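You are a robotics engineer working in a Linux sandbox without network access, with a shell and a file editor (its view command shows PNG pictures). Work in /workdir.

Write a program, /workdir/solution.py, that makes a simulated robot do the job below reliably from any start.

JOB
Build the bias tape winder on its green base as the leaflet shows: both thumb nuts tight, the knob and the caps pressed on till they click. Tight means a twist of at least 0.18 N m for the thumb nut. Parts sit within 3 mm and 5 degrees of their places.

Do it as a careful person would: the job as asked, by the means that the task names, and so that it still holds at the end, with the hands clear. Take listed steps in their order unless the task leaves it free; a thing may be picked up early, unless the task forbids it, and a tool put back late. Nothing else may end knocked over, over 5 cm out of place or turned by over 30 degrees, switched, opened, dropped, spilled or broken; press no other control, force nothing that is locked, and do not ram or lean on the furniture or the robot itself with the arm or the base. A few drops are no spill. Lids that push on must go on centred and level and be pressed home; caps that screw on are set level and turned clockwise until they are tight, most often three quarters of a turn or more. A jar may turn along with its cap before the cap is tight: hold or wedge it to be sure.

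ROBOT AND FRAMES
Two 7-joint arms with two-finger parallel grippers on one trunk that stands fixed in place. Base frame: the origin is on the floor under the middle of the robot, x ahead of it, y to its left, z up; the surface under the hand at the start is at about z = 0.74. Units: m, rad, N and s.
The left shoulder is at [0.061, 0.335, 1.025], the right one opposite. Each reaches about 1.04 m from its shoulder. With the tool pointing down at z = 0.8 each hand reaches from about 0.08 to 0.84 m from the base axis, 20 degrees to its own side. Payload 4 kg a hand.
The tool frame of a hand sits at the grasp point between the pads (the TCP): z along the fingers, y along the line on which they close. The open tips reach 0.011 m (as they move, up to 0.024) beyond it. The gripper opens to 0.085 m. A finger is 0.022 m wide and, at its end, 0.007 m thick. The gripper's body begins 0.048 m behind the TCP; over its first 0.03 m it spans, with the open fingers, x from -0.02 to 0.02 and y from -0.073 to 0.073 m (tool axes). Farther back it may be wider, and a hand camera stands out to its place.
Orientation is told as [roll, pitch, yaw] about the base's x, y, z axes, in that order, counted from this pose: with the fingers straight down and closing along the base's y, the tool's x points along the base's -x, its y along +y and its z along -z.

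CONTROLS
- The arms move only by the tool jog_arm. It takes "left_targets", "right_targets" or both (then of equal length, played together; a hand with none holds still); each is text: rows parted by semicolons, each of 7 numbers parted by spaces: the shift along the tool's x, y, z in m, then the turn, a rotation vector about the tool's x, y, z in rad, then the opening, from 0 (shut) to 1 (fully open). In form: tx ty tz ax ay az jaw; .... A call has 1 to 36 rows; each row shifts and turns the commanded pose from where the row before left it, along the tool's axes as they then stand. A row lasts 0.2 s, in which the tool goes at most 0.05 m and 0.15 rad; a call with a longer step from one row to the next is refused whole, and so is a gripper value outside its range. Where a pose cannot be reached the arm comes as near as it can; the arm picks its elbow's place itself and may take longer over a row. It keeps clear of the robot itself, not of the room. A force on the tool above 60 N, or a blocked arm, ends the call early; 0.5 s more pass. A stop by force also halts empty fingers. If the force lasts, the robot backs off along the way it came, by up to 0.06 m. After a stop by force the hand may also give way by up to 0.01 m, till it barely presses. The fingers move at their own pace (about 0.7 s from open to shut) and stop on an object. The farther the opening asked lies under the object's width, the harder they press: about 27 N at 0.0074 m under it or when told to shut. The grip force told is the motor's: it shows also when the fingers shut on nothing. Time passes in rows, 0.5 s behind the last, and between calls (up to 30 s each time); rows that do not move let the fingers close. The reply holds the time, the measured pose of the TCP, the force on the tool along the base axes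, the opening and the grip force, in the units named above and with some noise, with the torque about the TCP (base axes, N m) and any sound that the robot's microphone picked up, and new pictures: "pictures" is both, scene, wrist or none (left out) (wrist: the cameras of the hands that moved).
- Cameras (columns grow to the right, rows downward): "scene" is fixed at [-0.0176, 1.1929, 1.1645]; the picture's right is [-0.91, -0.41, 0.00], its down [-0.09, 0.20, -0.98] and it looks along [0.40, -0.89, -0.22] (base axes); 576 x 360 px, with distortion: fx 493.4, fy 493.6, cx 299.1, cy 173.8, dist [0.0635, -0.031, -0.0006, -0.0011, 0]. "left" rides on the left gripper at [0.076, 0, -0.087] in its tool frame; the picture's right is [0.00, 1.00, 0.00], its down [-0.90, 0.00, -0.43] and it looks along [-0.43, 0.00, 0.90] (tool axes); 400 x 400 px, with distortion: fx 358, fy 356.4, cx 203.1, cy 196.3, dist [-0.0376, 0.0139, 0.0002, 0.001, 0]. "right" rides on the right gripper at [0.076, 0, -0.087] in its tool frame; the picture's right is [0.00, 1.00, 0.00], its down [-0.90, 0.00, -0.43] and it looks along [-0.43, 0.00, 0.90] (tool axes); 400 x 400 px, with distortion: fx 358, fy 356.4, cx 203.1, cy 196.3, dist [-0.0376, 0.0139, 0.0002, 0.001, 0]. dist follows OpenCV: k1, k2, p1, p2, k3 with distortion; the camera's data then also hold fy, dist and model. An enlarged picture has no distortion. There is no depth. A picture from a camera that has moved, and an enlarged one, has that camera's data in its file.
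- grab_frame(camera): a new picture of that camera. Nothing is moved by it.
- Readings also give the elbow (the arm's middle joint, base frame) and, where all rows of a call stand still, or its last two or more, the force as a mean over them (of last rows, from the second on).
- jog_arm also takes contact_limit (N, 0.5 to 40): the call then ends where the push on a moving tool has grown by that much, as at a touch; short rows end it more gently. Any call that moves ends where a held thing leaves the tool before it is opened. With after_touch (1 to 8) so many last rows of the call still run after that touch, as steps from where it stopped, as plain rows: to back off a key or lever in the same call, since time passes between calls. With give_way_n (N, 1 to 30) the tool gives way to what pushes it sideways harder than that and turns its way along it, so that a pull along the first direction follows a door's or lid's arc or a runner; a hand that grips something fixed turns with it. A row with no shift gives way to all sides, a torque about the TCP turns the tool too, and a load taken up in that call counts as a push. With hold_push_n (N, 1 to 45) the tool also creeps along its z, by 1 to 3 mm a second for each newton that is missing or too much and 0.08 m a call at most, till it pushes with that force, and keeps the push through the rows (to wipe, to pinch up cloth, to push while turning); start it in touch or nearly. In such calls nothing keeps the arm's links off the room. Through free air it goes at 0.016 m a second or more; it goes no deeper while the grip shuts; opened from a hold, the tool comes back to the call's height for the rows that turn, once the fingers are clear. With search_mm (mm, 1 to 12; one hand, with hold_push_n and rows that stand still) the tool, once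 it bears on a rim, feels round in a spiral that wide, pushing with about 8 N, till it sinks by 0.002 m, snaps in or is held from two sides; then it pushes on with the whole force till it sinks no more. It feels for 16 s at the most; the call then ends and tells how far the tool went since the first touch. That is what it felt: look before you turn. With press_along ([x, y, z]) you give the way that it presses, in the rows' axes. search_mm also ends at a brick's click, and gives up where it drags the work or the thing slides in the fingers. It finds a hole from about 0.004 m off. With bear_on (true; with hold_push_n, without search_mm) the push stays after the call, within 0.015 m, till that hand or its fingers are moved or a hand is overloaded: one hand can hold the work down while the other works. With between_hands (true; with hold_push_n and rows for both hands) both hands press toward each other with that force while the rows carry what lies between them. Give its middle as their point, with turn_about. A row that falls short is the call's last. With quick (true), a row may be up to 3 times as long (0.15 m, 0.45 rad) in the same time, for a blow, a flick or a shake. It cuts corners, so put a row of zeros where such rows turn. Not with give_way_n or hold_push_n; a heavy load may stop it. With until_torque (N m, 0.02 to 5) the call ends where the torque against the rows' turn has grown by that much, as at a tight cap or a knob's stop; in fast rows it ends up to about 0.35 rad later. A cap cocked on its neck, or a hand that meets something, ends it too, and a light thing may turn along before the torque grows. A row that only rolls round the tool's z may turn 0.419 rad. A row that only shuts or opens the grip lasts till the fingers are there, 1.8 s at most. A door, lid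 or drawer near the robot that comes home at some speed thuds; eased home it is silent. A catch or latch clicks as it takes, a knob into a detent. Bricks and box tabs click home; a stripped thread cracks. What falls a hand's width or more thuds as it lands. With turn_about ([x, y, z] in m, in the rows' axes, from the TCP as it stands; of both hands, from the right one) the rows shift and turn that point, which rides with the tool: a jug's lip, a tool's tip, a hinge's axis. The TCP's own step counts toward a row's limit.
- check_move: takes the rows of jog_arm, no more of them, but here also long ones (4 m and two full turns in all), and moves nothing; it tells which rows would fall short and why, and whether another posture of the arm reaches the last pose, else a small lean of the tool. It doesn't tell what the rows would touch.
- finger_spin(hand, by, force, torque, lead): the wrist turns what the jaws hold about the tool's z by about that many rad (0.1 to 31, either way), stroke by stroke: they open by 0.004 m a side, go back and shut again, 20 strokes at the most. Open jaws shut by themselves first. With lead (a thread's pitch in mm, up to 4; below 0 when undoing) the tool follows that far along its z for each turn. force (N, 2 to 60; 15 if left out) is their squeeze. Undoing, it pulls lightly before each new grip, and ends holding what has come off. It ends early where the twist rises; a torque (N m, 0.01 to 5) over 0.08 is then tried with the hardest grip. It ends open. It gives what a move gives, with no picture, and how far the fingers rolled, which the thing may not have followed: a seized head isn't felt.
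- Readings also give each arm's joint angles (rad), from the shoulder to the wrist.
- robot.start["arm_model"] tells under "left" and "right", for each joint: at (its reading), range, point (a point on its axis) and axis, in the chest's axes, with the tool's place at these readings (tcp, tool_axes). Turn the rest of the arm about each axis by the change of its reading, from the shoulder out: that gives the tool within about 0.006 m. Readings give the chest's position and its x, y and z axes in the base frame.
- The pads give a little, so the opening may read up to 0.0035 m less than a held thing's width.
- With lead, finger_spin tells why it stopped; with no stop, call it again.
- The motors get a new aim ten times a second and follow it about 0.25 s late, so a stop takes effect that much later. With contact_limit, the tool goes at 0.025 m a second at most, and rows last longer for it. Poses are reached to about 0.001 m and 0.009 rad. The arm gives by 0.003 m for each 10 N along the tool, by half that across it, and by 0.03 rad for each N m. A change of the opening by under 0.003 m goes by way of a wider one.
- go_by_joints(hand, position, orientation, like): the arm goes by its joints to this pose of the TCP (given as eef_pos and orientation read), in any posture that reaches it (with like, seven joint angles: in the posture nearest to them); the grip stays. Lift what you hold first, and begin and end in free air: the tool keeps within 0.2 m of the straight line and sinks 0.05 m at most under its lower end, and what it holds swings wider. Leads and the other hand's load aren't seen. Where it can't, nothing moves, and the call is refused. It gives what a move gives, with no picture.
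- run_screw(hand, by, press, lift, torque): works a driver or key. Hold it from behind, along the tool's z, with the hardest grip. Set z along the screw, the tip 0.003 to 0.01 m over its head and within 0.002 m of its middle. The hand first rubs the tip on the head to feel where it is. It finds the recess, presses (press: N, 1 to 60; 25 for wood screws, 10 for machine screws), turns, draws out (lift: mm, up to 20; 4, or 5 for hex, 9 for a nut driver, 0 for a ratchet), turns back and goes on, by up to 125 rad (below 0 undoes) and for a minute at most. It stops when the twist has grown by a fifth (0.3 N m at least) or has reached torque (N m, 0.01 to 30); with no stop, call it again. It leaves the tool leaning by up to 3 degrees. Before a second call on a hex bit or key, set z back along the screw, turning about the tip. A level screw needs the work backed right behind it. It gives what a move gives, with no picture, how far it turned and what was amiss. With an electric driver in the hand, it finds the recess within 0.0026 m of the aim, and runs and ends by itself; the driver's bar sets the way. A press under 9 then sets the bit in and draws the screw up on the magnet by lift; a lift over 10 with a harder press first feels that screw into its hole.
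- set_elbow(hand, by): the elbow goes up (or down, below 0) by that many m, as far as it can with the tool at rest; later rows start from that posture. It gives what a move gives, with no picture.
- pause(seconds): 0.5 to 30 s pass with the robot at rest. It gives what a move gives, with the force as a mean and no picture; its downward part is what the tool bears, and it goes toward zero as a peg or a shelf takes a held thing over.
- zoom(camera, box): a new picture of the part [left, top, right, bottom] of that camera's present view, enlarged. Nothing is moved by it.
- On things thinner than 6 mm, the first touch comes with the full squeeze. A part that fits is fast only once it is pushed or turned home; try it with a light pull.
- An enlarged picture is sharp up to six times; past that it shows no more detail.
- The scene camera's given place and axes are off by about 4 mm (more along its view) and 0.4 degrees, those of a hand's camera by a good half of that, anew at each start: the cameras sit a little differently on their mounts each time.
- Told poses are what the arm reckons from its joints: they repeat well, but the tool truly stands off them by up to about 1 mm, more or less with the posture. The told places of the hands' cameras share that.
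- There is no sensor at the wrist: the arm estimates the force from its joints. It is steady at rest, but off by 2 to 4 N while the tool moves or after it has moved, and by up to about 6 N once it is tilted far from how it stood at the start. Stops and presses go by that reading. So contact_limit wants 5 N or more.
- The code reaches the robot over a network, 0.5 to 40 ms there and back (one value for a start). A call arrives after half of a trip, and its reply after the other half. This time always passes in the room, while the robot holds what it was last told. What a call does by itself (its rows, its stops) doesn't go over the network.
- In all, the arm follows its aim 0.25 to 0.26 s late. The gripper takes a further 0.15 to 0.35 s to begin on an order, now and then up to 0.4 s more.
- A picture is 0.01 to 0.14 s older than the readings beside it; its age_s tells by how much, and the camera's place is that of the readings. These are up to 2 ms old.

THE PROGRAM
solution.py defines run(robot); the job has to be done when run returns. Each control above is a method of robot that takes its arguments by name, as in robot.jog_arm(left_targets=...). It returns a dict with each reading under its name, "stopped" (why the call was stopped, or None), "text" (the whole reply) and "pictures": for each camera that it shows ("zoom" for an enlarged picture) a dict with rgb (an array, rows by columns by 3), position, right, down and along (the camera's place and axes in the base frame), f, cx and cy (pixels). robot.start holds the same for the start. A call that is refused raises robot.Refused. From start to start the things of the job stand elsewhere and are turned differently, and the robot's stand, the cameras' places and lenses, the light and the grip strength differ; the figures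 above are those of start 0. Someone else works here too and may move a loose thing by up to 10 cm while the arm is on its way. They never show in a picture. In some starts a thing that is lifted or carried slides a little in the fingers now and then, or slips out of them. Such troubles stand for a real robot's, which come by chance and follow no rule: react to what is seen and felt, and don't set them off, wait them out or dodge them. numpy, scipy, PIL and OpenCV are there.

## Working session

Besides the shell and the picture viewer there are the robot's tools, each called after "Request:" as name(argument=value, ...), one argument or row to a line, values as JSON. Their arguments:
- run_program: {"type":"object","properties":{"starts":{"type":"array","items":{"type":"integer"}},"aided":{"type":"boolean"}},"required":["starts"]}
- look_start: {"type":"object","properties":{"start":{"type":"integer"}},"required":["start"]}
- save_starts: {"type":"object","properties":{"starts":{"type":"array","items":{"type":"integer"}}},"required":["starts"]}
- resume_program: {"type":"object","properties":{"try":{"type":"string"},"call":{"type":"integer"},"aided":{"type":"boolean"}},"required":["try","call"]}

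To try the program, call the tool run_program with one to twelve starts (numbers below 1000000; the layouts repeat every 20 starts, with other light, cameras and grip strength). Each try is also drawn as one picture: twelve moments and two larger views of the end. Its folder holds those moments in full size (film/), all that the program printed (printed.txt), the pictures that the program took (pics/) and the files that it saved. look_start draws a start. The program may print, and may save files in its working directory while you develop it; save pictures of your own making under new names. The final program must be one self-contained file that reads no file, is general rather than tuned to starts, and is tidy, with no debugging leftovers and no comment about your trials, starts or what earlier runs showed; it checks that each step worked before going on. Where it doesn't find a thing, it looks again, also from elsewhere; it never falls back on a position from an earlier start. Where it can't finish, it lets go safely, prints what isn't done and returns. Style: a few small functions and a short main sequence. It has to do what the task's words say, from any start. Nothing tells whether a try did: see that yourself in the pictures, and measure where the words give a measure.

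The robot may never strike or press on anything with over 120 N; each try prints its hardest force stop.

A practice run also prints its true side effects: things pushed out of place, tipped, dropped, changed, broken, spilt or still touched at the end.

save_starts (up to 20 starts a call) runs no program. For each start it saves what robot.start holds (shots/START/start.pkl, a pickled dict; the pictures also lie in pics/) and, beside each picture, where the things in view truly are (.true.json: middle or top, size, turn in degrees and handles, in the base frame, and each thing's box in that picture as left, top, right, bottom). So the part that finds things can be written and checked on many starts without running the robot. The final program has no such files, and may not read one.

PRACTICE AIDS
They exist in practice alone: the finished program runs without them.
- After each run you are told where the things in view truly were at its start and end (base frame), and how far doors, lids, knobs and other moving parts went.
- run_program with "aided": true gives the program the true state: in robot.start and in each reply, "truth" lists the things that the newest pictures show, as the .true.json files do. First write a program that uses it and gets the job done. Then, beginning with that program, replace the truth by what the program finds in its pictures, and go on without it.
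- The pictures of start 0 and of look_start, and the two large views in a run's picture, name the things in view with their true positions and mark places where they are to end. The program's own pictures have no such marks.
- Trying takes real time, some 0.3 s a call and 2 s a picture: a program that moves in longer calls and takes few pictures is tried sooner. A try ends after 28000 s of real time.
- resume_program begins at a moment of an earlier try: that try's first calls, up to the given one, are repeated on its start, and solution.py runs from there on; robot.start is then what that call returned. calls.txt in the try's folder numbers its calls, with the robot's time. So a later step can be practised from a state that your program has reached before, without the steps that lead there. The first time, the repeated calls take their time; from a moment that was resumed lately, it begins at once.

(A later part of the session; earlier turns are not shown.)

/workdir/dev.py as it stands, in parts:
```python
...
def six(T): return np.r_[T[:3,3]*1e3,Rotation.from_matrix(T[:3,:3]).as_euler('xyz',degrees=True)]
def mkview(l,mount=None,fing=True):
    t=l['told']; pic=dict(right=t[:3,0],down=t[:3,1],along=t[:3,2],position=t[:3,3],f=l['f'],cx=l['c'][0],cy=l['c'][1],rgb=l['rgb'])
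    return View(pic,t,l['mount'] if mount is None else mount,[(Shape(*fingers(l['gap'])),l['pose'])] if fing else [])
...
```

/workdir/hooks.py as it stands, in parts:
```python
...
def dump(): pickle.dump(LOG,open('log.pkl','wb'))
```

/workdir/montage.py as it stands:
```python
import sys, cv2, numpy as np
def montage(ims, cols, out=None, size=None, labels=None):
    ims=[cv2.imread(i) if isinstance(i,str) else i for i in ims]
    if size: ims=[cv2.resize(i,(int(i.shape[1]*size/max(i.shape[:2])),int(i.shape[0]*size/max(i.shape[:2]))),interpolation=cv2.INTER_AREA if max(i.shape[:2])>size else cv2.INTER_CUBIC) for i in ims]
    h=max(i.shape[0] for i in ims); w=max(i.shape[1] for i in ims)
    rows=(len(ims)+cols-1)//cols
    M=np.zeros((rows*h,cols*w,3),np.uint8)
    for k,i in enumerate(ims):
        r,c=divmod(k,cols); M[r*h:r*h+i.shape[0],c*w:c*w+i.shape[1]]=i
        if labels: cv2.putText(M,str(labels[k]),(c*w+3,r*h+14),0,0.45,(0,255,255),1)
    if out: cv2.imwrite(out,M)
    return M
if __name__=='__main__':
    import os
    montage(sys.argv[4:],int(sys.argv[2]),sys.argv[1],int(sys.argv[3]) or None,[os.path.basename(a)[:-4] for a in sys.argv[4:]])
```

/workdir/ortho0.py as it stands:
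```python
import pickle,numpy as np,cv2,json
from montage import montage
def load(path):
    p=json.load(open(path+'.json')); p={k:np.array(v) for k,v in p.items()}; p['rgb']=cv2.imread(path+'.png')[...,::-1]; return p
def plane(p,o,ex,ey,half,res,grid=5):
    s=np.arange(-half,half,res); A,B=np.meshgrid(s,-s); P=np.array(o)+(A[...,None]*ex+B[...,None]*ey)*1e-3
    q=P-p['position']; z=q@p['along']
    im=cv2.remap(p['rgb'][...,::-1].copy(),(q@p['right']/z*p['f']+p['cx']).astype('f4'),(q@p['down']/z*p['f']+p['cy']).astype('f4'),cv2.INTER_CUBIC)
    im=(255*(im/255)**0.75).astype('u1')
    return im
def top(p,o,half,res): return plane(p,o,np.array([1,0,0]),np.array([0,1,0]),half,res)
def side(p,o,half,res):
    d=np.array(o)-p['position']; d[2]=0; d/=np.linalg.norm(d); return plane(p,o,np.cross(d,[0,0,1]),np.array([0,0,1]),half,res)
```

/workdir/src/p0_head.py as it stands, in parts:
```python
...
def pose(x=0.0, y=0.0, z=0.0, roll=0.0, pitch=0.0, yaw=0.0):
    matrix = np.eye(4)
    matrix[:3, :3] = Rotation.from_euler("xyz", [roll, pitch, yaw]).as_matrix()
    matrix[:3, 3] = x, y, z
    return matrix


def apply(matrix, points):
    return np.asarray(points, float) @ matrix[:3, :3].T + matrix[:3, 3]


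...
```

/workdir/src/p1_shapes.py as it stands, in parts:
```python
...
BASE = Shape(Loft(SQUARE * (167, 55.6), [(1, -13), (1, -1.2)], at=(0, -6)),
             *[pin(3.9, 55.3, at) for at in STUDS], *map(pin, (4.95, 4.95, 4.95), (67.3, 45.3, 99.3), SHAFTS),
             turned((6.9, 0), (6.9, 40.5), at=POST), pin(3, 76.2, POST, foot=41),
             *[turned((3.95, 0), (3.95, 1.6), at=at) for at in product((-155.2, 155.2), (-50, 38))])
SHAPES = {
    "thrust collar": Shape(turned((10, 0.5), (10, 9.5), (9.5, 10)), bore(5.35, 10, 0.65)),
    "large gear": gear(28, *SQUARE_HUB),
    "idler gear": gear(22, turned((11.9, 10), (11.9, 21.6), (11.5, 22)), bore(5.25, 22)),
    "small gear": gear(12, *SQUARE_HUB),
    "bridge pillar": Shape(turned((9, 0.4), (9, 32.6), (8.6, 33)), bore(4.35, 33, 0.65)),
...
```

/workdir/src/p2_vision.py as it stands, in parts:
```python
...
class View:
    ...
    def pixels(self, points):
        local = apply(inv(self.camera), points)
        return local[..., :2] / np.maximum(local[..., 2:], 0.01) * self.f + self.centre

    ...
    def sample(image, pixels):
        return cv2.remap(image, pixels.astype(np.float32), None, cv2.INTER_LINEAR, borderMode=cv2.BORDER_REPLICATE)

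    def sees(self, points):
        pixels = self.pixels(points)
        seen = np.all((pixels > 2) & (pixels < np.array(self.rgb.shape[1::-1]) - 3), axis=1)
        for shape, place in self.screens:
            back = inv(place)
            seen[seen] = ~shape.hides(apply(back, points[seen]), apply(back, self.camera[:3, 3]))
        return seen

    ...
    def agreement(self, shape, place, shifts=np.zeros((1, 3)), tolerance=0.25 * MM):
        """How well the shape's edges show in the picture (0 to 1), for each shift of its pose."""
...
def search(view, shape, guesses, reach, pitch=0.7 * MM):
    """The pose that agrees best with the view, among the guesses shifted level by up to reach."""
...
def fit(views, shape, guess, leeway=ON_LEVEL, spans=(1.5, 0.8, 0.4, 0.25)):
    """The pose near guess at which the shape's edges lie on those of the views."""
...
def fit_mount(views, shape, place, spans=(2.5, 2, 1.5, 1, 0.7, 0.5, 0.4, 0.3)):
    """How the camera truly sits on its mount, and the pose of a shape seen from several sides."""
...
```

View /workdir/start0/pics/000_scene.png

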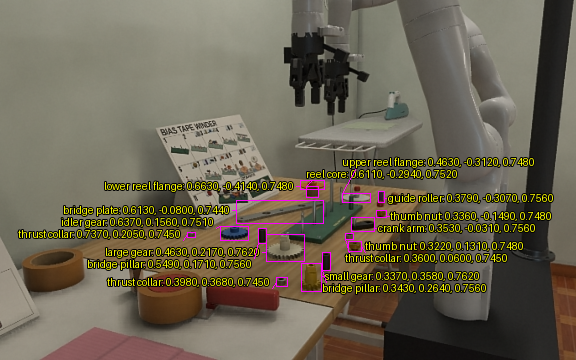

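View /workdir/v/s0.png

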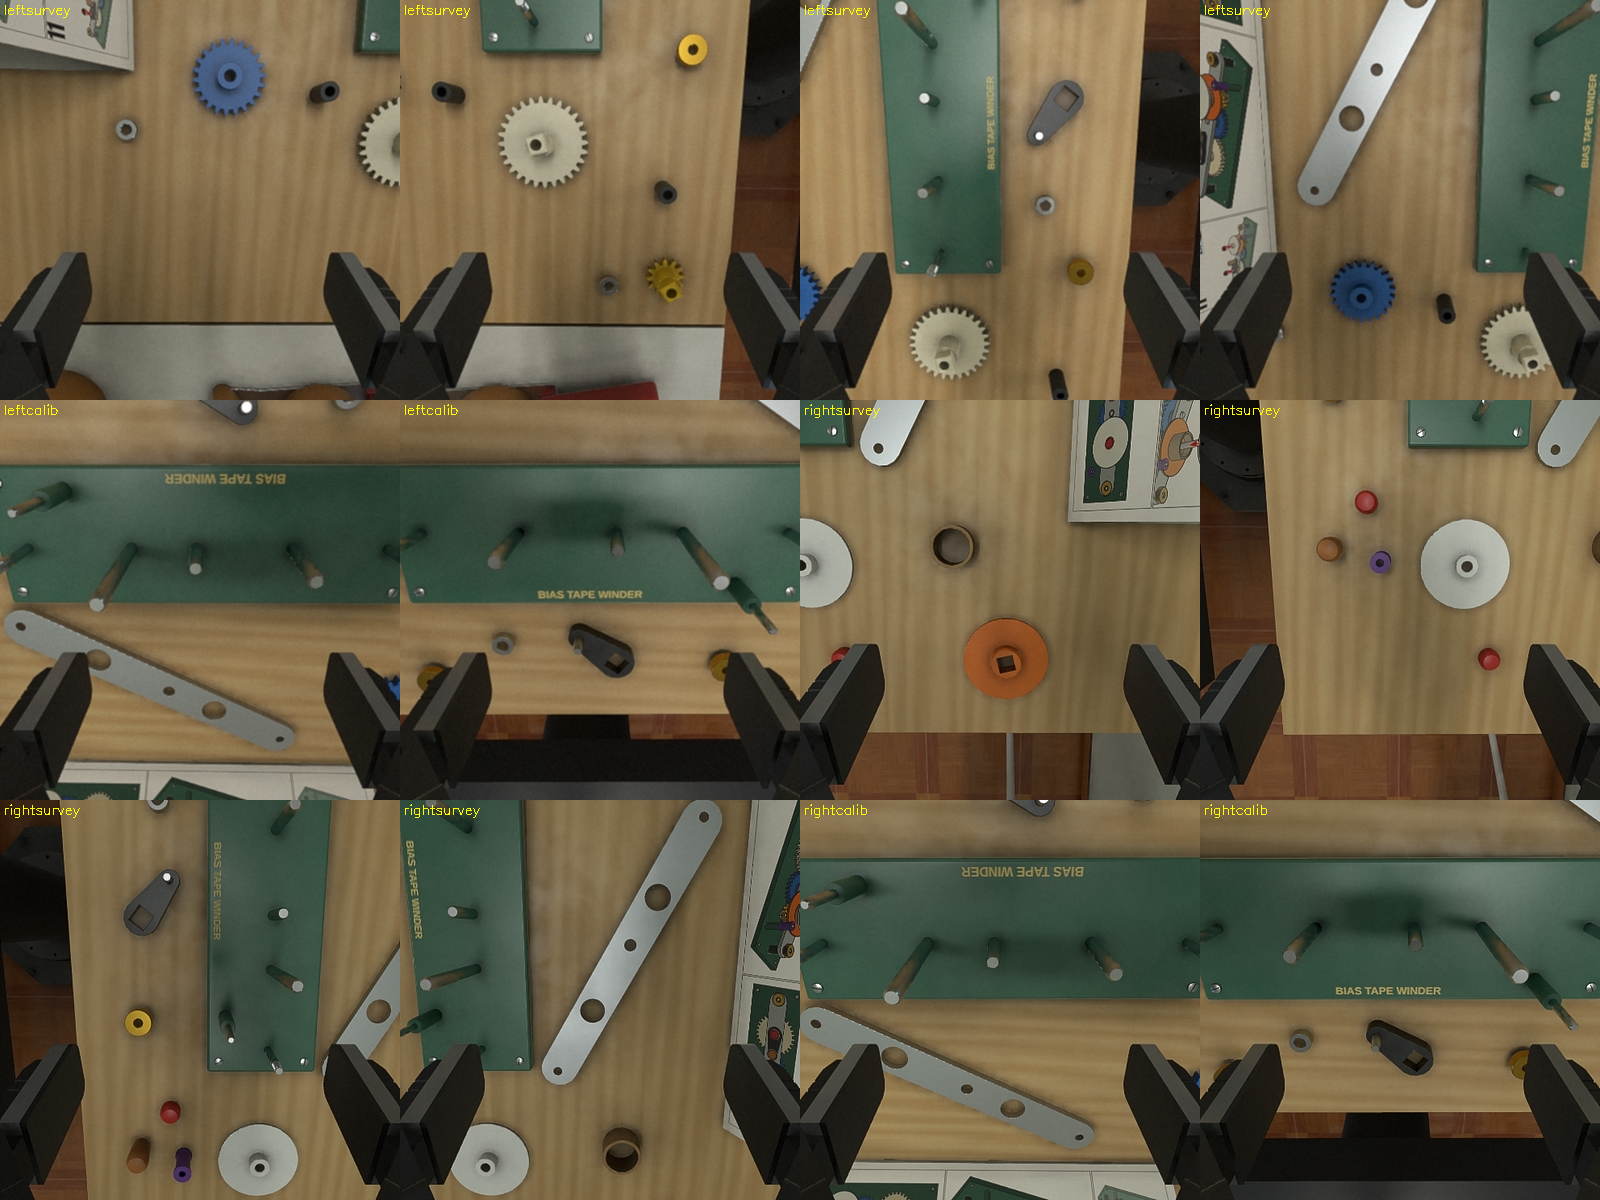

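View /workdir/v/s8.png

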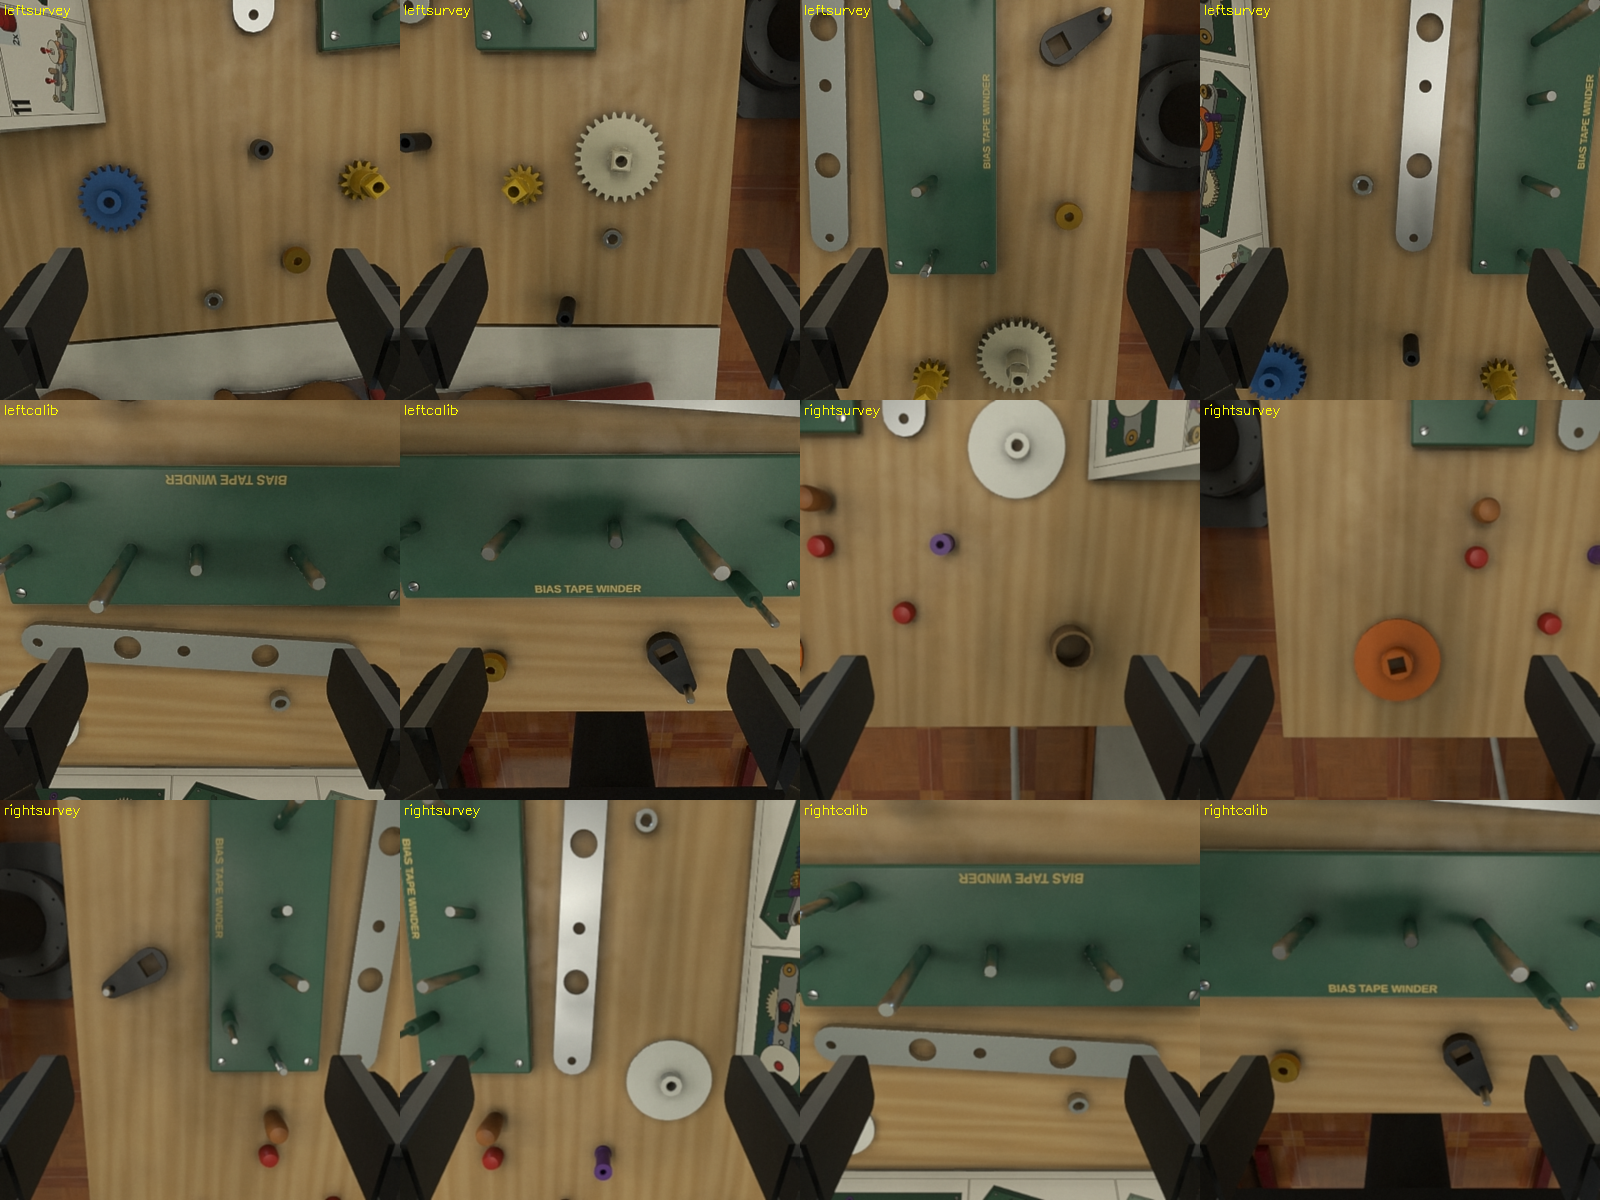

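```bash
cd /workdir && python - <<'E'
import json
d=json.load(open('shots/0/pics/000_right.true.json')); print(type(d)); print(json.dumps(d)[:900])
import pickle
s=pickle.load(open('shots/0/start.pkl','rb')); print(s.keys()); 
m=s['arm_model']; print(m['left'])
E
ls runs/009_start0/film
```

```text
<class 'dict'>
{"time_s": 0.0, "things": [{"name": "thrust collar", "centre": [0.398, 0.368, 0.745], "size": [0.02, 0.02, 0.01], "yaw": -70.0, "tilt": 0, "foot_top_z": [0.74, 0.75]}, {"name": "thrust collar", "centre": [0.737, 0.205, 0.745], "size": [0.02, 0.02, 0.01], "yaw": -124.0, "tilt": 0, "foot_top_z": [0.74, 0.75]}, {"name": "thrust collar", "centre": [0.36, 0.06, 0.745], "size": [0.02, 0.02, 0.01], "yaw": -48.0, "tilt": 0, "foot_top_z": [0.74, 0.75]}, {"name": "large gear", "centre": [0.463, 0.217, 0.762], "size": [0.089, 0.089, 0.045], "yaw": 104.0, "tilt": 0, "foot_top_z": [0.74, 0.785]}, {"name": "idler gear", "centre": [0.637, 0.156, 0.751], "size": [0.071, 0.071, 0.022], "yaw": 45.0, "tilt": 0, "foot_top_z": [0.74, 0.762]}, {"name": "small gear", "centre": [0.337, 0.358, 0.762], "size": [0.041, 0.041, 0.045], "yaw": -146.0, "tilt": 0, "foot_top_z": [0.74, 0.785]}, {"name": "bridge pillar",
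dict_keys(['stopped', 'text', 'clock', 'left_eef_pos', 'left_orientation', 'left_force', 'left_torque', 'left_finger_gap', 'left_finger_force', 'left_joint angles', 'left_elbow', 'right_eef_pos', 'right_orientation', 'right_force', 'right_torque', 'right_finger_gap', 'right_finger_force', 'right_joint angles', 'right_elbow', 'chest position', 'chest axes', 'pictures', 'arm_model'])
{'at': [0.10367, 0.33004, -0.5435, 1.37794, 0.1686, 1.47917, 2.50333], 'range': [[-3.05433, 3.05433], [-2.19911, 2.19911], [-3.05433, 3.05433], [0.03491, 2.53073], [-3.05433, 3.05433], [-2.04204, 2.04204], [-3.05433, 3.05433]], 'point': [[0.06, 0.33, -0.1284], [0.0606, 0.3353, 0.0], [0.129, 0.3346, 0.199], [0.1932, 0.3225, 0.3991], [0.3562, 0.1937, 0.3813], [0.4408, 0.1307, 0.3716], [0.4408, 0.1304, 0.2042]], 'axis': [[0.0, 0.0, -1.0], [0.1034, 0.9946, 0.0], [0.3223, -0.0335, 0.946], [0.5751, 0.8008, -0.1676], [0.7998, -0.5934, -0.0908], [0.5958, 0.8031, -0.0005], [0.0003, -0.0009, -1.0]], 'slides': [False, False, False, False, False, False, False], 'tcp': [0.4408, 0.1303, 0.0621], 'tool_axes': [[-1.0, 0.0001, -0.0003], [0.0001, 1.0, -0.0009], [0.0003, -0.0009, -1.0]]}
00_0s.png
01_7s.png
02_7s.png
03_13s.png
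04_23s.png
05_30s.png
06_30s.png
07_36s.png
08_41s.png
09_47s.png
10_47s.png
11_47s.png
```

```bash
cd /workdir && cat >> dev.py <<'E'
def truth(s):
    out=[]
    for c in ('scene','left','right'):
        for t in json.load(open(f'/workdir/shots/{s%20}/pics/000_{c}.true.json'))['things']:
            if not any(o['name']==t['name'] and o['centre']==t['centre'] for o in out): out.append(t)
    return out
S9=[0,2,4,7,8,9,10,11,12,16,18,19]
def log9(s): return pickle.load(open(f'/workdir/runs/009_start{s}/log.pkl','rb'))
E
cat > t6.py <<'E'
from dev import *
ims=[]
for s in S9:
    L=log9(s); ims+=[L[1]['rgb'][...,::-1].copy(),L[7]['rgb'][...,::-1].copy()]
    print(s,[(t['name'],t['size'],t['foot_top_z']) for t in truth(s) if t['name'] not in SHAPES and ('cap' in t['name'] or 'knob' in t['name'])])
montage(ims,6,'v/s.png',size=300,labels=[s for s in S9 for _ in (0,1)])
print([(t['name'],t['size']) for t in truth(0)])
E
python t6.py
```

```text
0 []
2 []
4 []
7 []
8 []
9 []
10 []
11 []
12 []
16 []
18 []
19 []
[('thrust collar', [0.02, 0.02, 0.01]), ('thrust collar', [0.02, 0.02, 0.01]), ('thrust collar', [0.02, 0.02, 0.01]), ('large gear', [0.089, 0.089, 0.045]), ('idler gear', [0.071, 0.071, 0.022]), ('small gear', [0.041, 0.041, 0.045]), ('bridge pillar', [0.018, 0.018, 0.033]), ('bridge pillar', [0.018, 0.018, 0.033]), ('bridge plate', [0.315, 0.038, 0.008]), ('crank arm', [0.071, 0.034, 0.033]), ('lower reel flange', [0.09, 0.09, 0.016]), ('reel core', [0.041, 0.041, 0.025]), ('upper reel flange', [0.09, 0.09, 0.016]), ('guide roller', [0.018, 0.018, 0.032]), ('thumb nut', [0.028, 0.028, 0.016]), ('thumb nut', [0.028, 0.028, 0.016])]
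```

View /workdir/runs/009_start0/film/09_47s.png

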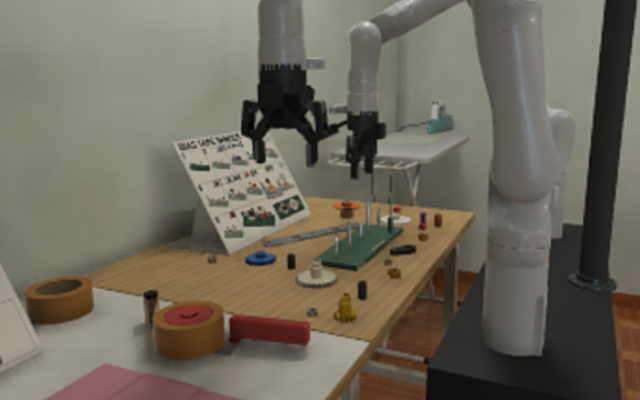

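View /workdir/v/s.png

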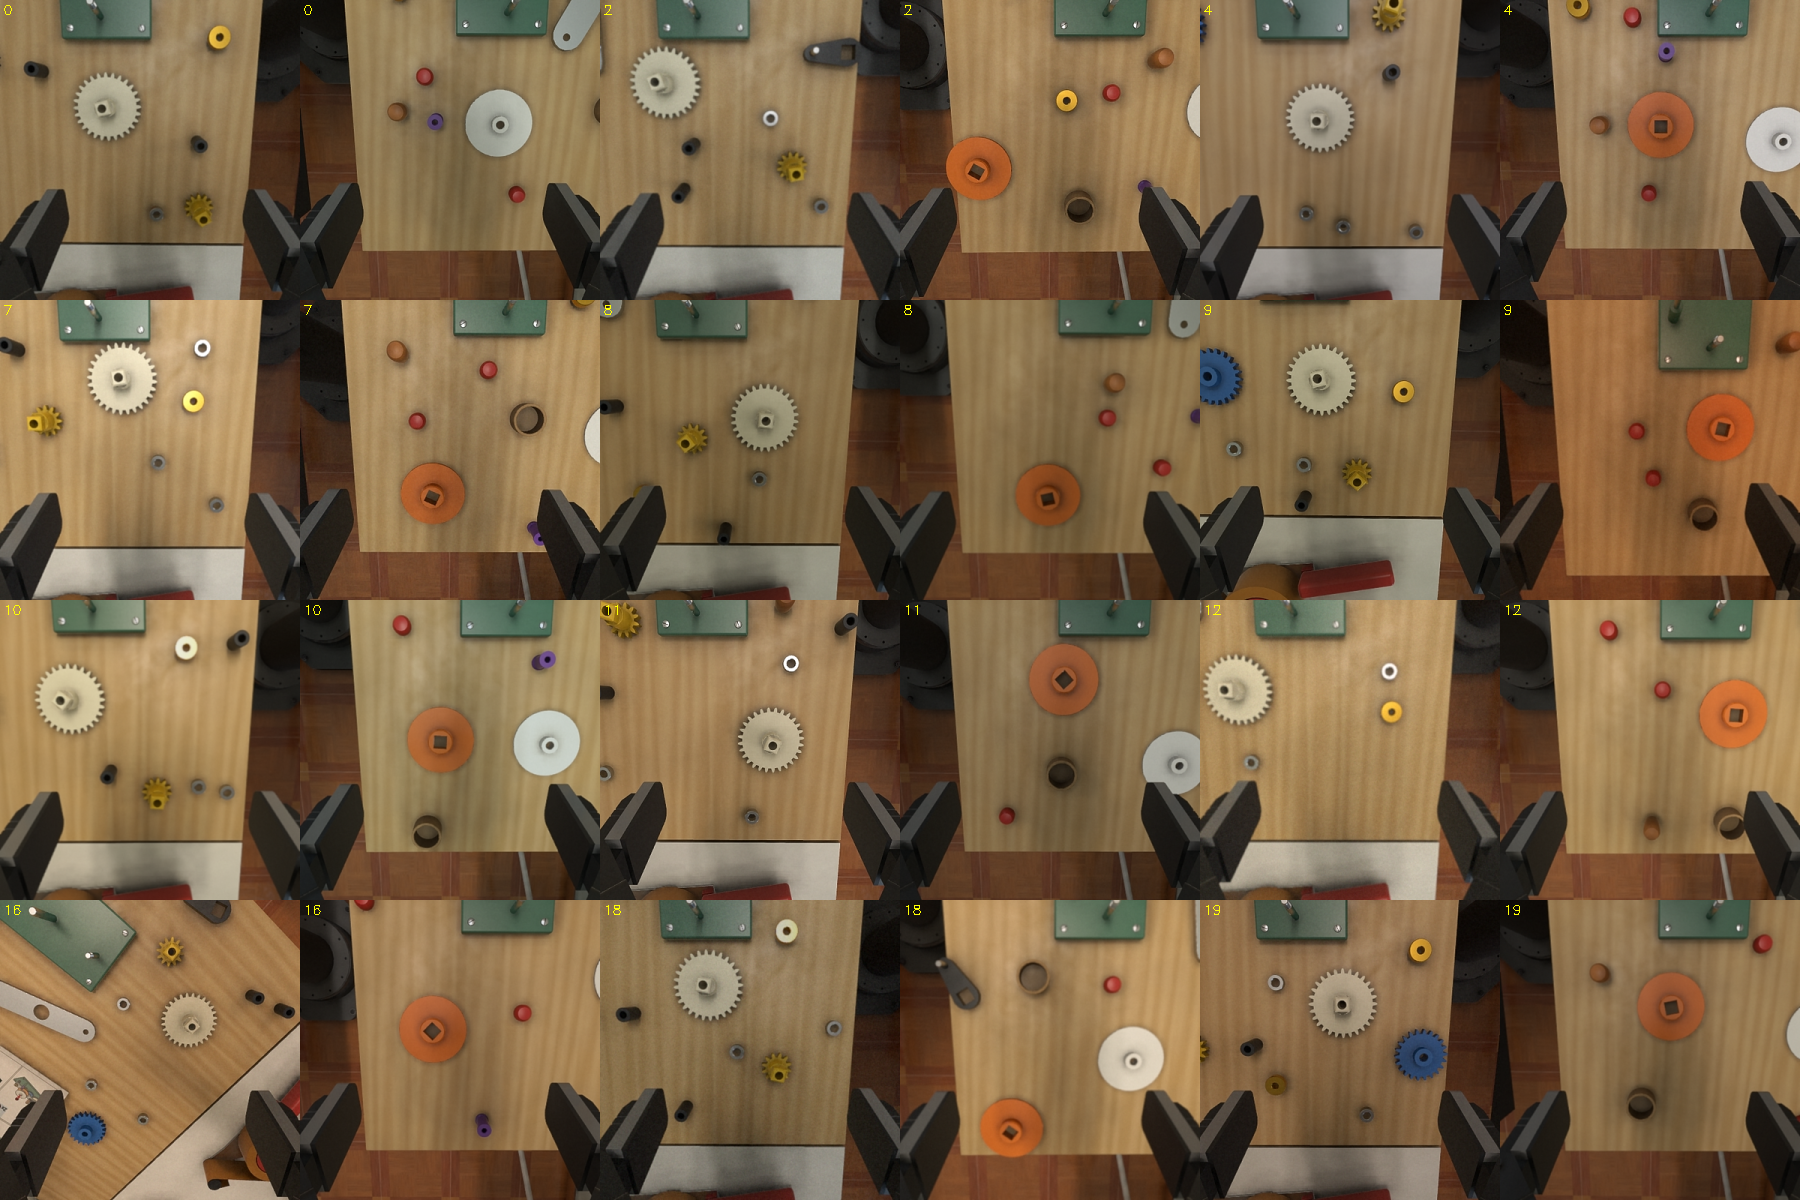

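```bash
cd /workdir && cat > t7.py <<'E'
from dev import *
import collections
st=collections.defaultdict(list)
M=np.array([[1/3,1/3,1/3],[1,-1,0],[0,-1,1]])
for s in S9:
    T=truth(s)
    for i,l in enumerate(log9(s)):
        if l['tag']!='survey': continue
        v=mkview(l); t=cv2.GaussianBlur(v.tones,(0,0),1)@M.T; med=np.median(t.reshape(-1,3),axis=0)
        for _ in range(4):
            w=np.exp(-0.5*(((t-med)/(0.3,0.04,0.07))**2).sum(2)); med=(t*w[...,None]).sum((0,1))/w.sum()
        t=t-med
        for o in T:
            if o['name'] not in SHAPES: continue
            sh=SHAPES[o['name']]; P=pose(*o['centre'][:2],0.74,yaw=np.radians(o['yaw']))@pose(-sh.middle[0])
            if not v.sees(apply(P,sh.corners[::7])).all(): continue
            P=search(v,sh,[P],0.006,1e-3); P=fit([v],sh,P,spans=(1,0.6))
            c=v.sample(t.astype('f4'),v.pixels(apply(P,sh.body))[None])[0]
            st[o['name']].append(np.r_[np.median(c,0),c.std(0),v.agreement(sh,P),s,i])
for k,a in st.items():
    a=np.array(a); print('%-18s'%k,len(a),'lo',a[:,:3].min(0),'med',np.median(a[:,:3],0),'hi',a[:,:3].max(0),'sd',a[:,3:6].mean(0),'agr',np.percentile(a[:,6],[0,10,50]))
E
time python t7.py
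```

```text
thrust collar      64 lo [-0.84 -0.18  0.17] med [-0.07 -0.13  0.23] hi [ 0.53 -0.08  0.35] sd [0.14 0.04 0.05] agr [0.17 0.54 0.67]
idler gear         20 lo [-0.94 -0.62  0.24] med [-0.33 -0.54  0.66] hi [-0.04 -0.13  0.71] sd [0.15 0.09 0.08] agr [0.11 0.21 0.27]
bridge pillar      56 lo [-1.15 -0.17 -0.07] med [-0.85 -0.1   0.2 ] hi [-0.22  0.06  0.26] sd [0.23 0.05 0.07] agr [0.1  0.44 0.81]
large gear         35 lo [-0.88 -0.14 -0.09] med [ 0.23 -0.13  0.17] hi [0.36 0.02 0.21] sd [0.25 0.01 0.02] agr [0.14 0.31 0.42]
small gear         21 lo [-0.51  0.   -0.83] med [-0.4   0.04 -0.63] hi [-0.15  0.07 -0.26] sd [0.21 0.02 0.14] agr [0.3  0.37 0.44]
thumb nut          45 lo [-1.14 -0.18 -0.6 ] med [-0.03  0.05 -0.52] hi [0.56 0.07 0.3 ] sd [0.17 0.03 0.08] agr [0.11 0.67 0.78]
crank arm          22 lo [-0.83 -0.16  0.24] med [-0.37 -0.15  0.28] hi [-0.13 -0.12  0.29] sd [0.2  0.03 0.04] agr [0.44 0.54 0.65]
lower reel flange  19 lo [-0.89 -0.11 -0.39] med [-0.24  0.36 -0.23] hi [-0.12  0.4   0.19] sd [0.18 0.05 0.08] agr [0.16 0.49 0.65]
reel core          19 lo [-0.91 -0.13 -0.05] med [-0.63  0.03  0.  ] hi [-0.25  0.07  0.24] sd [0.3  0.02 0.03] agr [0.08 0.61 0.65]
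upper reel flange  17 lo [ 0.15 -0.17  0.01] med [ 0.4  -0.16  0.26] hi [ 0.46 -0.01  0.27] sd [0.13 0.01 0.01] agr [0.71 0.77 0.82]
guide roller       24 lo [-0.83 -0.13  0.22] med [-0.4   0.13  0.7 ] hi [-0.07  0.17  0.78] sd [0.24 0.03 0.12] agr [0.2  0.37 0.73]
real	0m20.024s
user	0m19.857s
sys	0m0.324s
```

```bash
cd /workdir && cat > t7.py <<'E'
from dev import *
M=np.array([[1/3,1/3,1/3],[1,-1,0],[0,-1,1]])
def tints(v):
    t=cv2.transform(cv2.GaussianBlur(v.tones,(0,0),1),M)
    some=t[::14,::14].reshape(-1,3); warm=some[:,1]-some[:,2]; some=some[warm>np.median(warm)]
    near=np.exp(-(((some[:,None]-some)/(0.3,0.04,0.07))**2).sum(2)); w=near[near.sum(1).argmax()]
    return t-(w@some/w.sum()).astype('f4')
for s,i,pts in ((0,7,dict(knob=(130,149),cap=(166,101),cap2=(289,259),base=(250,30),plate=(370,30),floor=(200,370),shadow=(330,290))),(0,0,dict(leaf=(115,45),leaf2=(20,20),leafside=(40,60),base=(390,20),nb=(200,350))),(0,3,dict(plate=(165,90),plate2=(130,160),plate3=(195,30),base=(320,60),base2=(330,230),leaf=(60,230))),
  (10,1,dict(nut=(239,64))),(18,1,dict(nut=(239,41))),(7,1,dict(nut=(249,135))),(9,7,dict(knob=(390,55),base=(260,70),cap=(182,175))),(8,7,dict(knob=(287,109))),(8,8,dict(knob=(276,330),base=(260,150),plate=(370,150))),(12,7,dict(knob=(202,303))),(4,7,dict(knob=(131,166)))):
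    v=mkview(log9(s)[i]); t=tints(v)
    print(s,i,{k:str(t[y,x]) for k,(x,y) in pts.items()})
ims=[]
for s,i in ((0,7),(8,6),(9,7),(12,7)):
    t=tints(mkview(log9(s)[i])); ims+=[cv2.cvtColor(np.clip(128+t[...,k]*g,0,255).astype('u1'),cv2.COLOR_GRAY2BGR) for k,g in enumerate((128,600,400))]
montage(ims,6,'v/s.png',size=300)
E
python t7.py
```

```text
0 7 {'knob': '[-0.12  0.13  0.04]', 'cap': '[-0.03  0.35  0.29]', 'cap2': '[-0.18  0.47  0.28]', 'base': '[-0.14 -0.36  0.2 ]', 'plate': '[ 0.26 -0.19  0.29]', 'floor': '[-0.47  0.23  0.05]', 'shadow': '[-0.98 -0.09  0.2 ]'}
0 0 {'leaf': '[ 0.39 -0.14  0.24]', 'leaf2': '[ 0.4  -0.15  0.25]', 'leafside': '[-0.26 -0.17  0.21]', 'base': '[-0.26 -0.42  0.18]', 'nb': '[ 0.19 -0.16  0.22]'}
0 3 {'plate': '[ 0.59 -0.19  0.3 ]', 'plate2': '[ 0.27 -0.19  0.28]', 'plate3': '[ 0.7  -0.18  0.31]', 'base': '[-0.08 -0.35  0.2 ]', 'base2': '[-0.26 -0.43  0.16]', 'leaf': '[ 0.36 -0.13  0.24]'}
10 1 {'nut': '[ 0.52 -0.19  0.31]'}
18 1 {'nut': '[ 0.56 -0.16  0.23]'}
7 1 {'nut': '[ 0.37 -0.18 -0.23]'}
9 7 {'knob': '[-0.06  0.14  0.04]', 'base': '[-0.17 -0.34  0.21]', 'cap': '[-0.26  0.44  0.28]'}
8 7 {'knob': '[-0.07  0.15  0.  ]'}
8 8 {'knob': '[-0.11  0.14  0.02]', 'base': '[-0.32 -0.36  0.18]', 'plate': '[ 0.24 -0.18  0.27]'}
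12 7 {'knob': '[-0.5  0.2 -0.1]'}
4 7 {'knob': '[-0.16  0.14  0.04]'}
```

View /workdir/v/s.png

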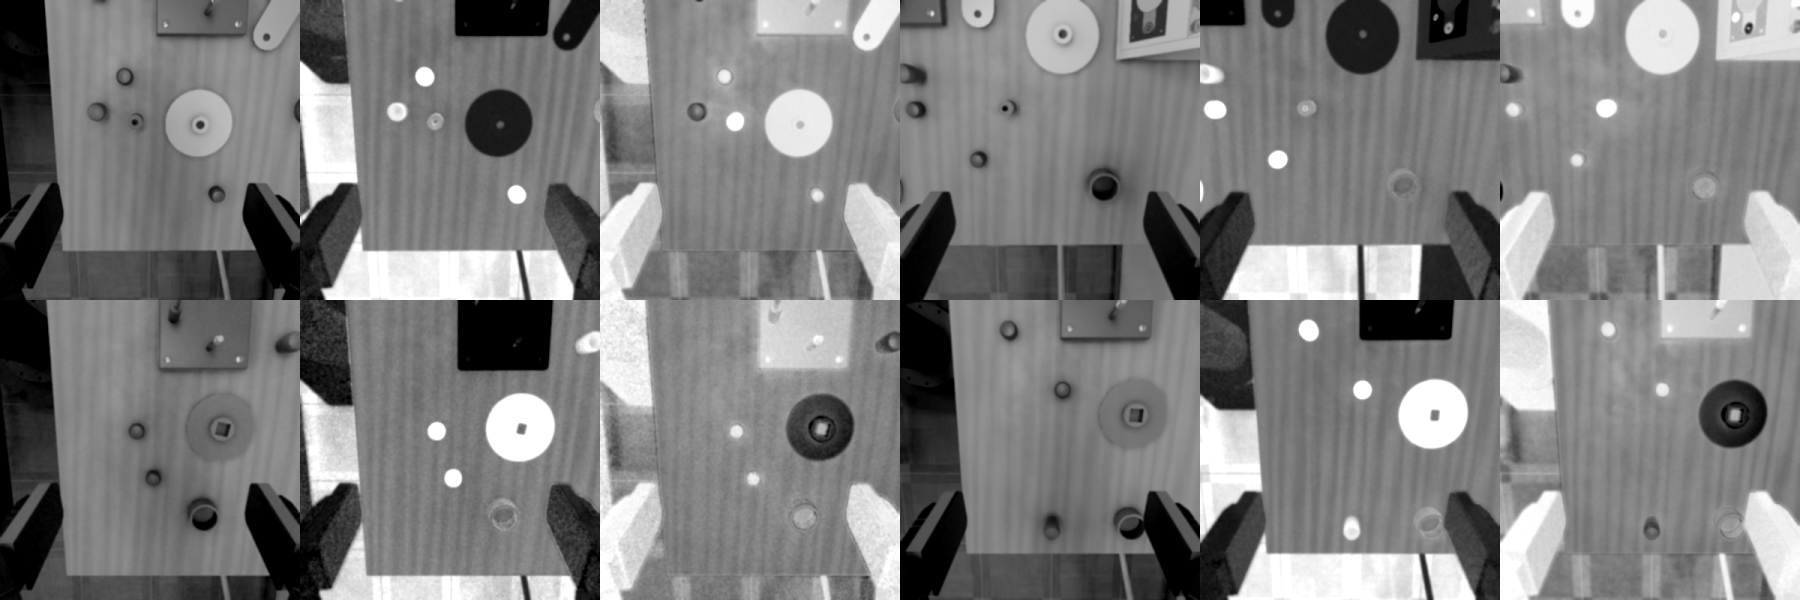

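```bash
cd /workdir && cat > t8.py <<'E'
from dev import *
import pickle
res={}
ims=[]
for s in S9:
    L=log9(s); bx,by=map(float,open(f'runs/009_start{s}/printed.txt').readline().split())
    for arm,idx in (('left',range(0,6)),('right',range(6,12))):
        if s==16 and arm=='left': continue
        V=[mkview(L[i]) for i in idx]
        g=search(V[4],BASE,[pose(bx,by,0.754,yaw=-np.pi/2)],0.06,2e-3)
        m,P=fit_mount(V[4:],BASE,g); m2,P2=fit_mount(V[2:],BASE,g)
        res[s,arm]=(m2,P2)
        cam=inv(L[idx[0]]['pose'])@L[idx[0]]['told']; tcp=apply(inv(cam),[0,0,-0.02])
        print(s,arm,six(P)[[0,1,5]],six(P2)[[0,1,5]],(apply(cam@m,tcp)-apply(cam@m2,tcp))*1e3,np.array([v.agreement(BASE,P2)[0] for v in V[2:]]))
        if s in (0,7,9,18):
            X,Y=np.meshgrid(np.arange(-0.55,0.55,0.00125),np.arange(0.45,-0.27,-0.00125)); pts=apply(P2,np.stack([X,Y,np.full_like(X,-0.014)],-1))
            if arm=='left': acc=np.zeros(X.shape+(3,)); W=np.zeros(X.shape)
            for v in V[:4]:
                v.camera=v.told@m2; u=v.pixels(pts); w=(np.abs(u-200).max(-1)<199)&~((u[...,1]>245)&(np.abs(u[...,0]-205)>105))
                acc+=v.sample(v.rgb,u)*w[...,None]; W+=w
            if arm=='right':
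                im=(acc/np.maximum(W,1)[...,None]).astype('u1')[...,::-1].copy()
                cv2.rectangle(im,(80,0),(800,520),(0,0,255),1); ims.append(im)
pickle.dump(res,open('m9.pkl','wb'))
montage(ims,2,'v/s.png')
E
time python t8.py
```

```text
0 left [466.65 -34.8  -90.03] [466.57 -34.83 -90.1 ] [-0.16 -0.04 -0.49] [0.61 0.63 0.56 0.64]
0 right [466.92 -34.62 -89.94] [466.97 -34.79 -90.01] [ 0.08  0.12 -0.28] [0.69 0.63 0.64 0.69]
2 left [567.83  65.1  -89.97] [567.65  65.24 -90.03] [-0.08  0.03  0.11] [0.54 0.55 0.51 0.54]
2 right [567.14  65.15 -89.75] [567.15  65.01 -89.92] [-0.01 -0.22 -0.1 ] [0.63 0.61 0.56 0.64]
4 left [516.86  65.   -90.  ] [516.9   65.06 -90.15] [-0.26  0.1   0.3 ] [0.65 0.68 0.61 0.63]
4 right [517.17  65.48 -89.92] [517.2   65.36 -89.95] [ 0.02 -0.26 -0.31] [0.67 0.63 0.59 0.64]
7 left [467.03 115.44 -90.01] [466.91 115.51 -89.94] [-0.33  0.29  0.07] [0.62 0.65 0.61 0.63]
7 right [466.89 115.14 -90.14] [466.9  115.09 -90.04] [ 0.04 -0.3  -0.03] [0.7  0.62 0.61 0.63]
8 left [567.32  15.15 -90.2 ] [567.33  15.18 -90.03] [-0.21  0.3   0.08] [0.62 0.6  0.58 0.65]
8 right [567.25  14.82 -90.19] [567.25  14.72 -89.9 ] [ 0.24  0.21 -0.5 ] [0.64 0.64 0.58 0.63]
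9 left [464.89  19.54 -90.3 ] [464.48  19.12 -90.12] [ 0.48 -0.36  0.19] [0.18 0.23 0.55 0.17]
9 right [464.32  19.42 -89.93] [465.75  17.41 -90.01] [-1.39  1.84 -0.13] [0.11 0.18 0.51 0.15]
10 left [517.04 -84.57 -89.9 ] [517.03 -84.59 -90.05] [-0.12  0.21 -0.42] [0.65 0.69 0.63 0.67]
10 right [516.89 -85.01 -89.96] [516.87 -85.22 -90.05] [ 0.09  0.2  -0.5 ] [0.72 0.66 0.65 0.7 ]
11 left [516.89  65.42 -90.1 ] [516.96  65.44 -89.96] [-0.33  0.07 -0.1 ] [0.61 0.6  0.6  0.66]
11 right [516.2   64.07 -89.89] [517.45  64.97 -89.97] [-0.85 -0.76 -0.48] [0.67 0.62 0.58 0.66]
12 left [515.27  63.81 -89.93] [516.77  65.   -89.89] [-1.07 -1.37 -0.84] [0.48 0.51 0.42 0.47]
12 right [520.72  68.71 -89.8 ] [517.33  65.01 -90.04] [ 3.49  3.39 -0.31] [0.68 0.69 0.62 0.64]
16 right [567.15 116.78 -90.02] [567.15 114.57 -90.02] [-2.33  0.64 -0.42] [0.69 0.65 0.7  0.64]
18 left [516.52 -84.36 -89.91] [516.62 -84.38 -90.14] [-0.1   0.33  0.05] [0.53 0.57 0.52 0.54]
18 right [516.19 -85.45 -89.99] [516.06 -85.45 -89.94] [ 0.15  0.25 -0.63] [0.64 0.65 0.57 0.62]
19 left [466.97 -38.98 -90.26] [467.   -34.84 -90.02] [-0.26 -3.72 -0.11] [0.61 0.65 0.59 0.62]
19 right [467.   -35.35 -90.17] [467.03 -35.44 -89.99] [ 0.14  0.2  -0.4 ] [0.69 0.7  0.65 0.66]
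real	1m11.190s
user	1m11.138s
sys	0m0.305s
```

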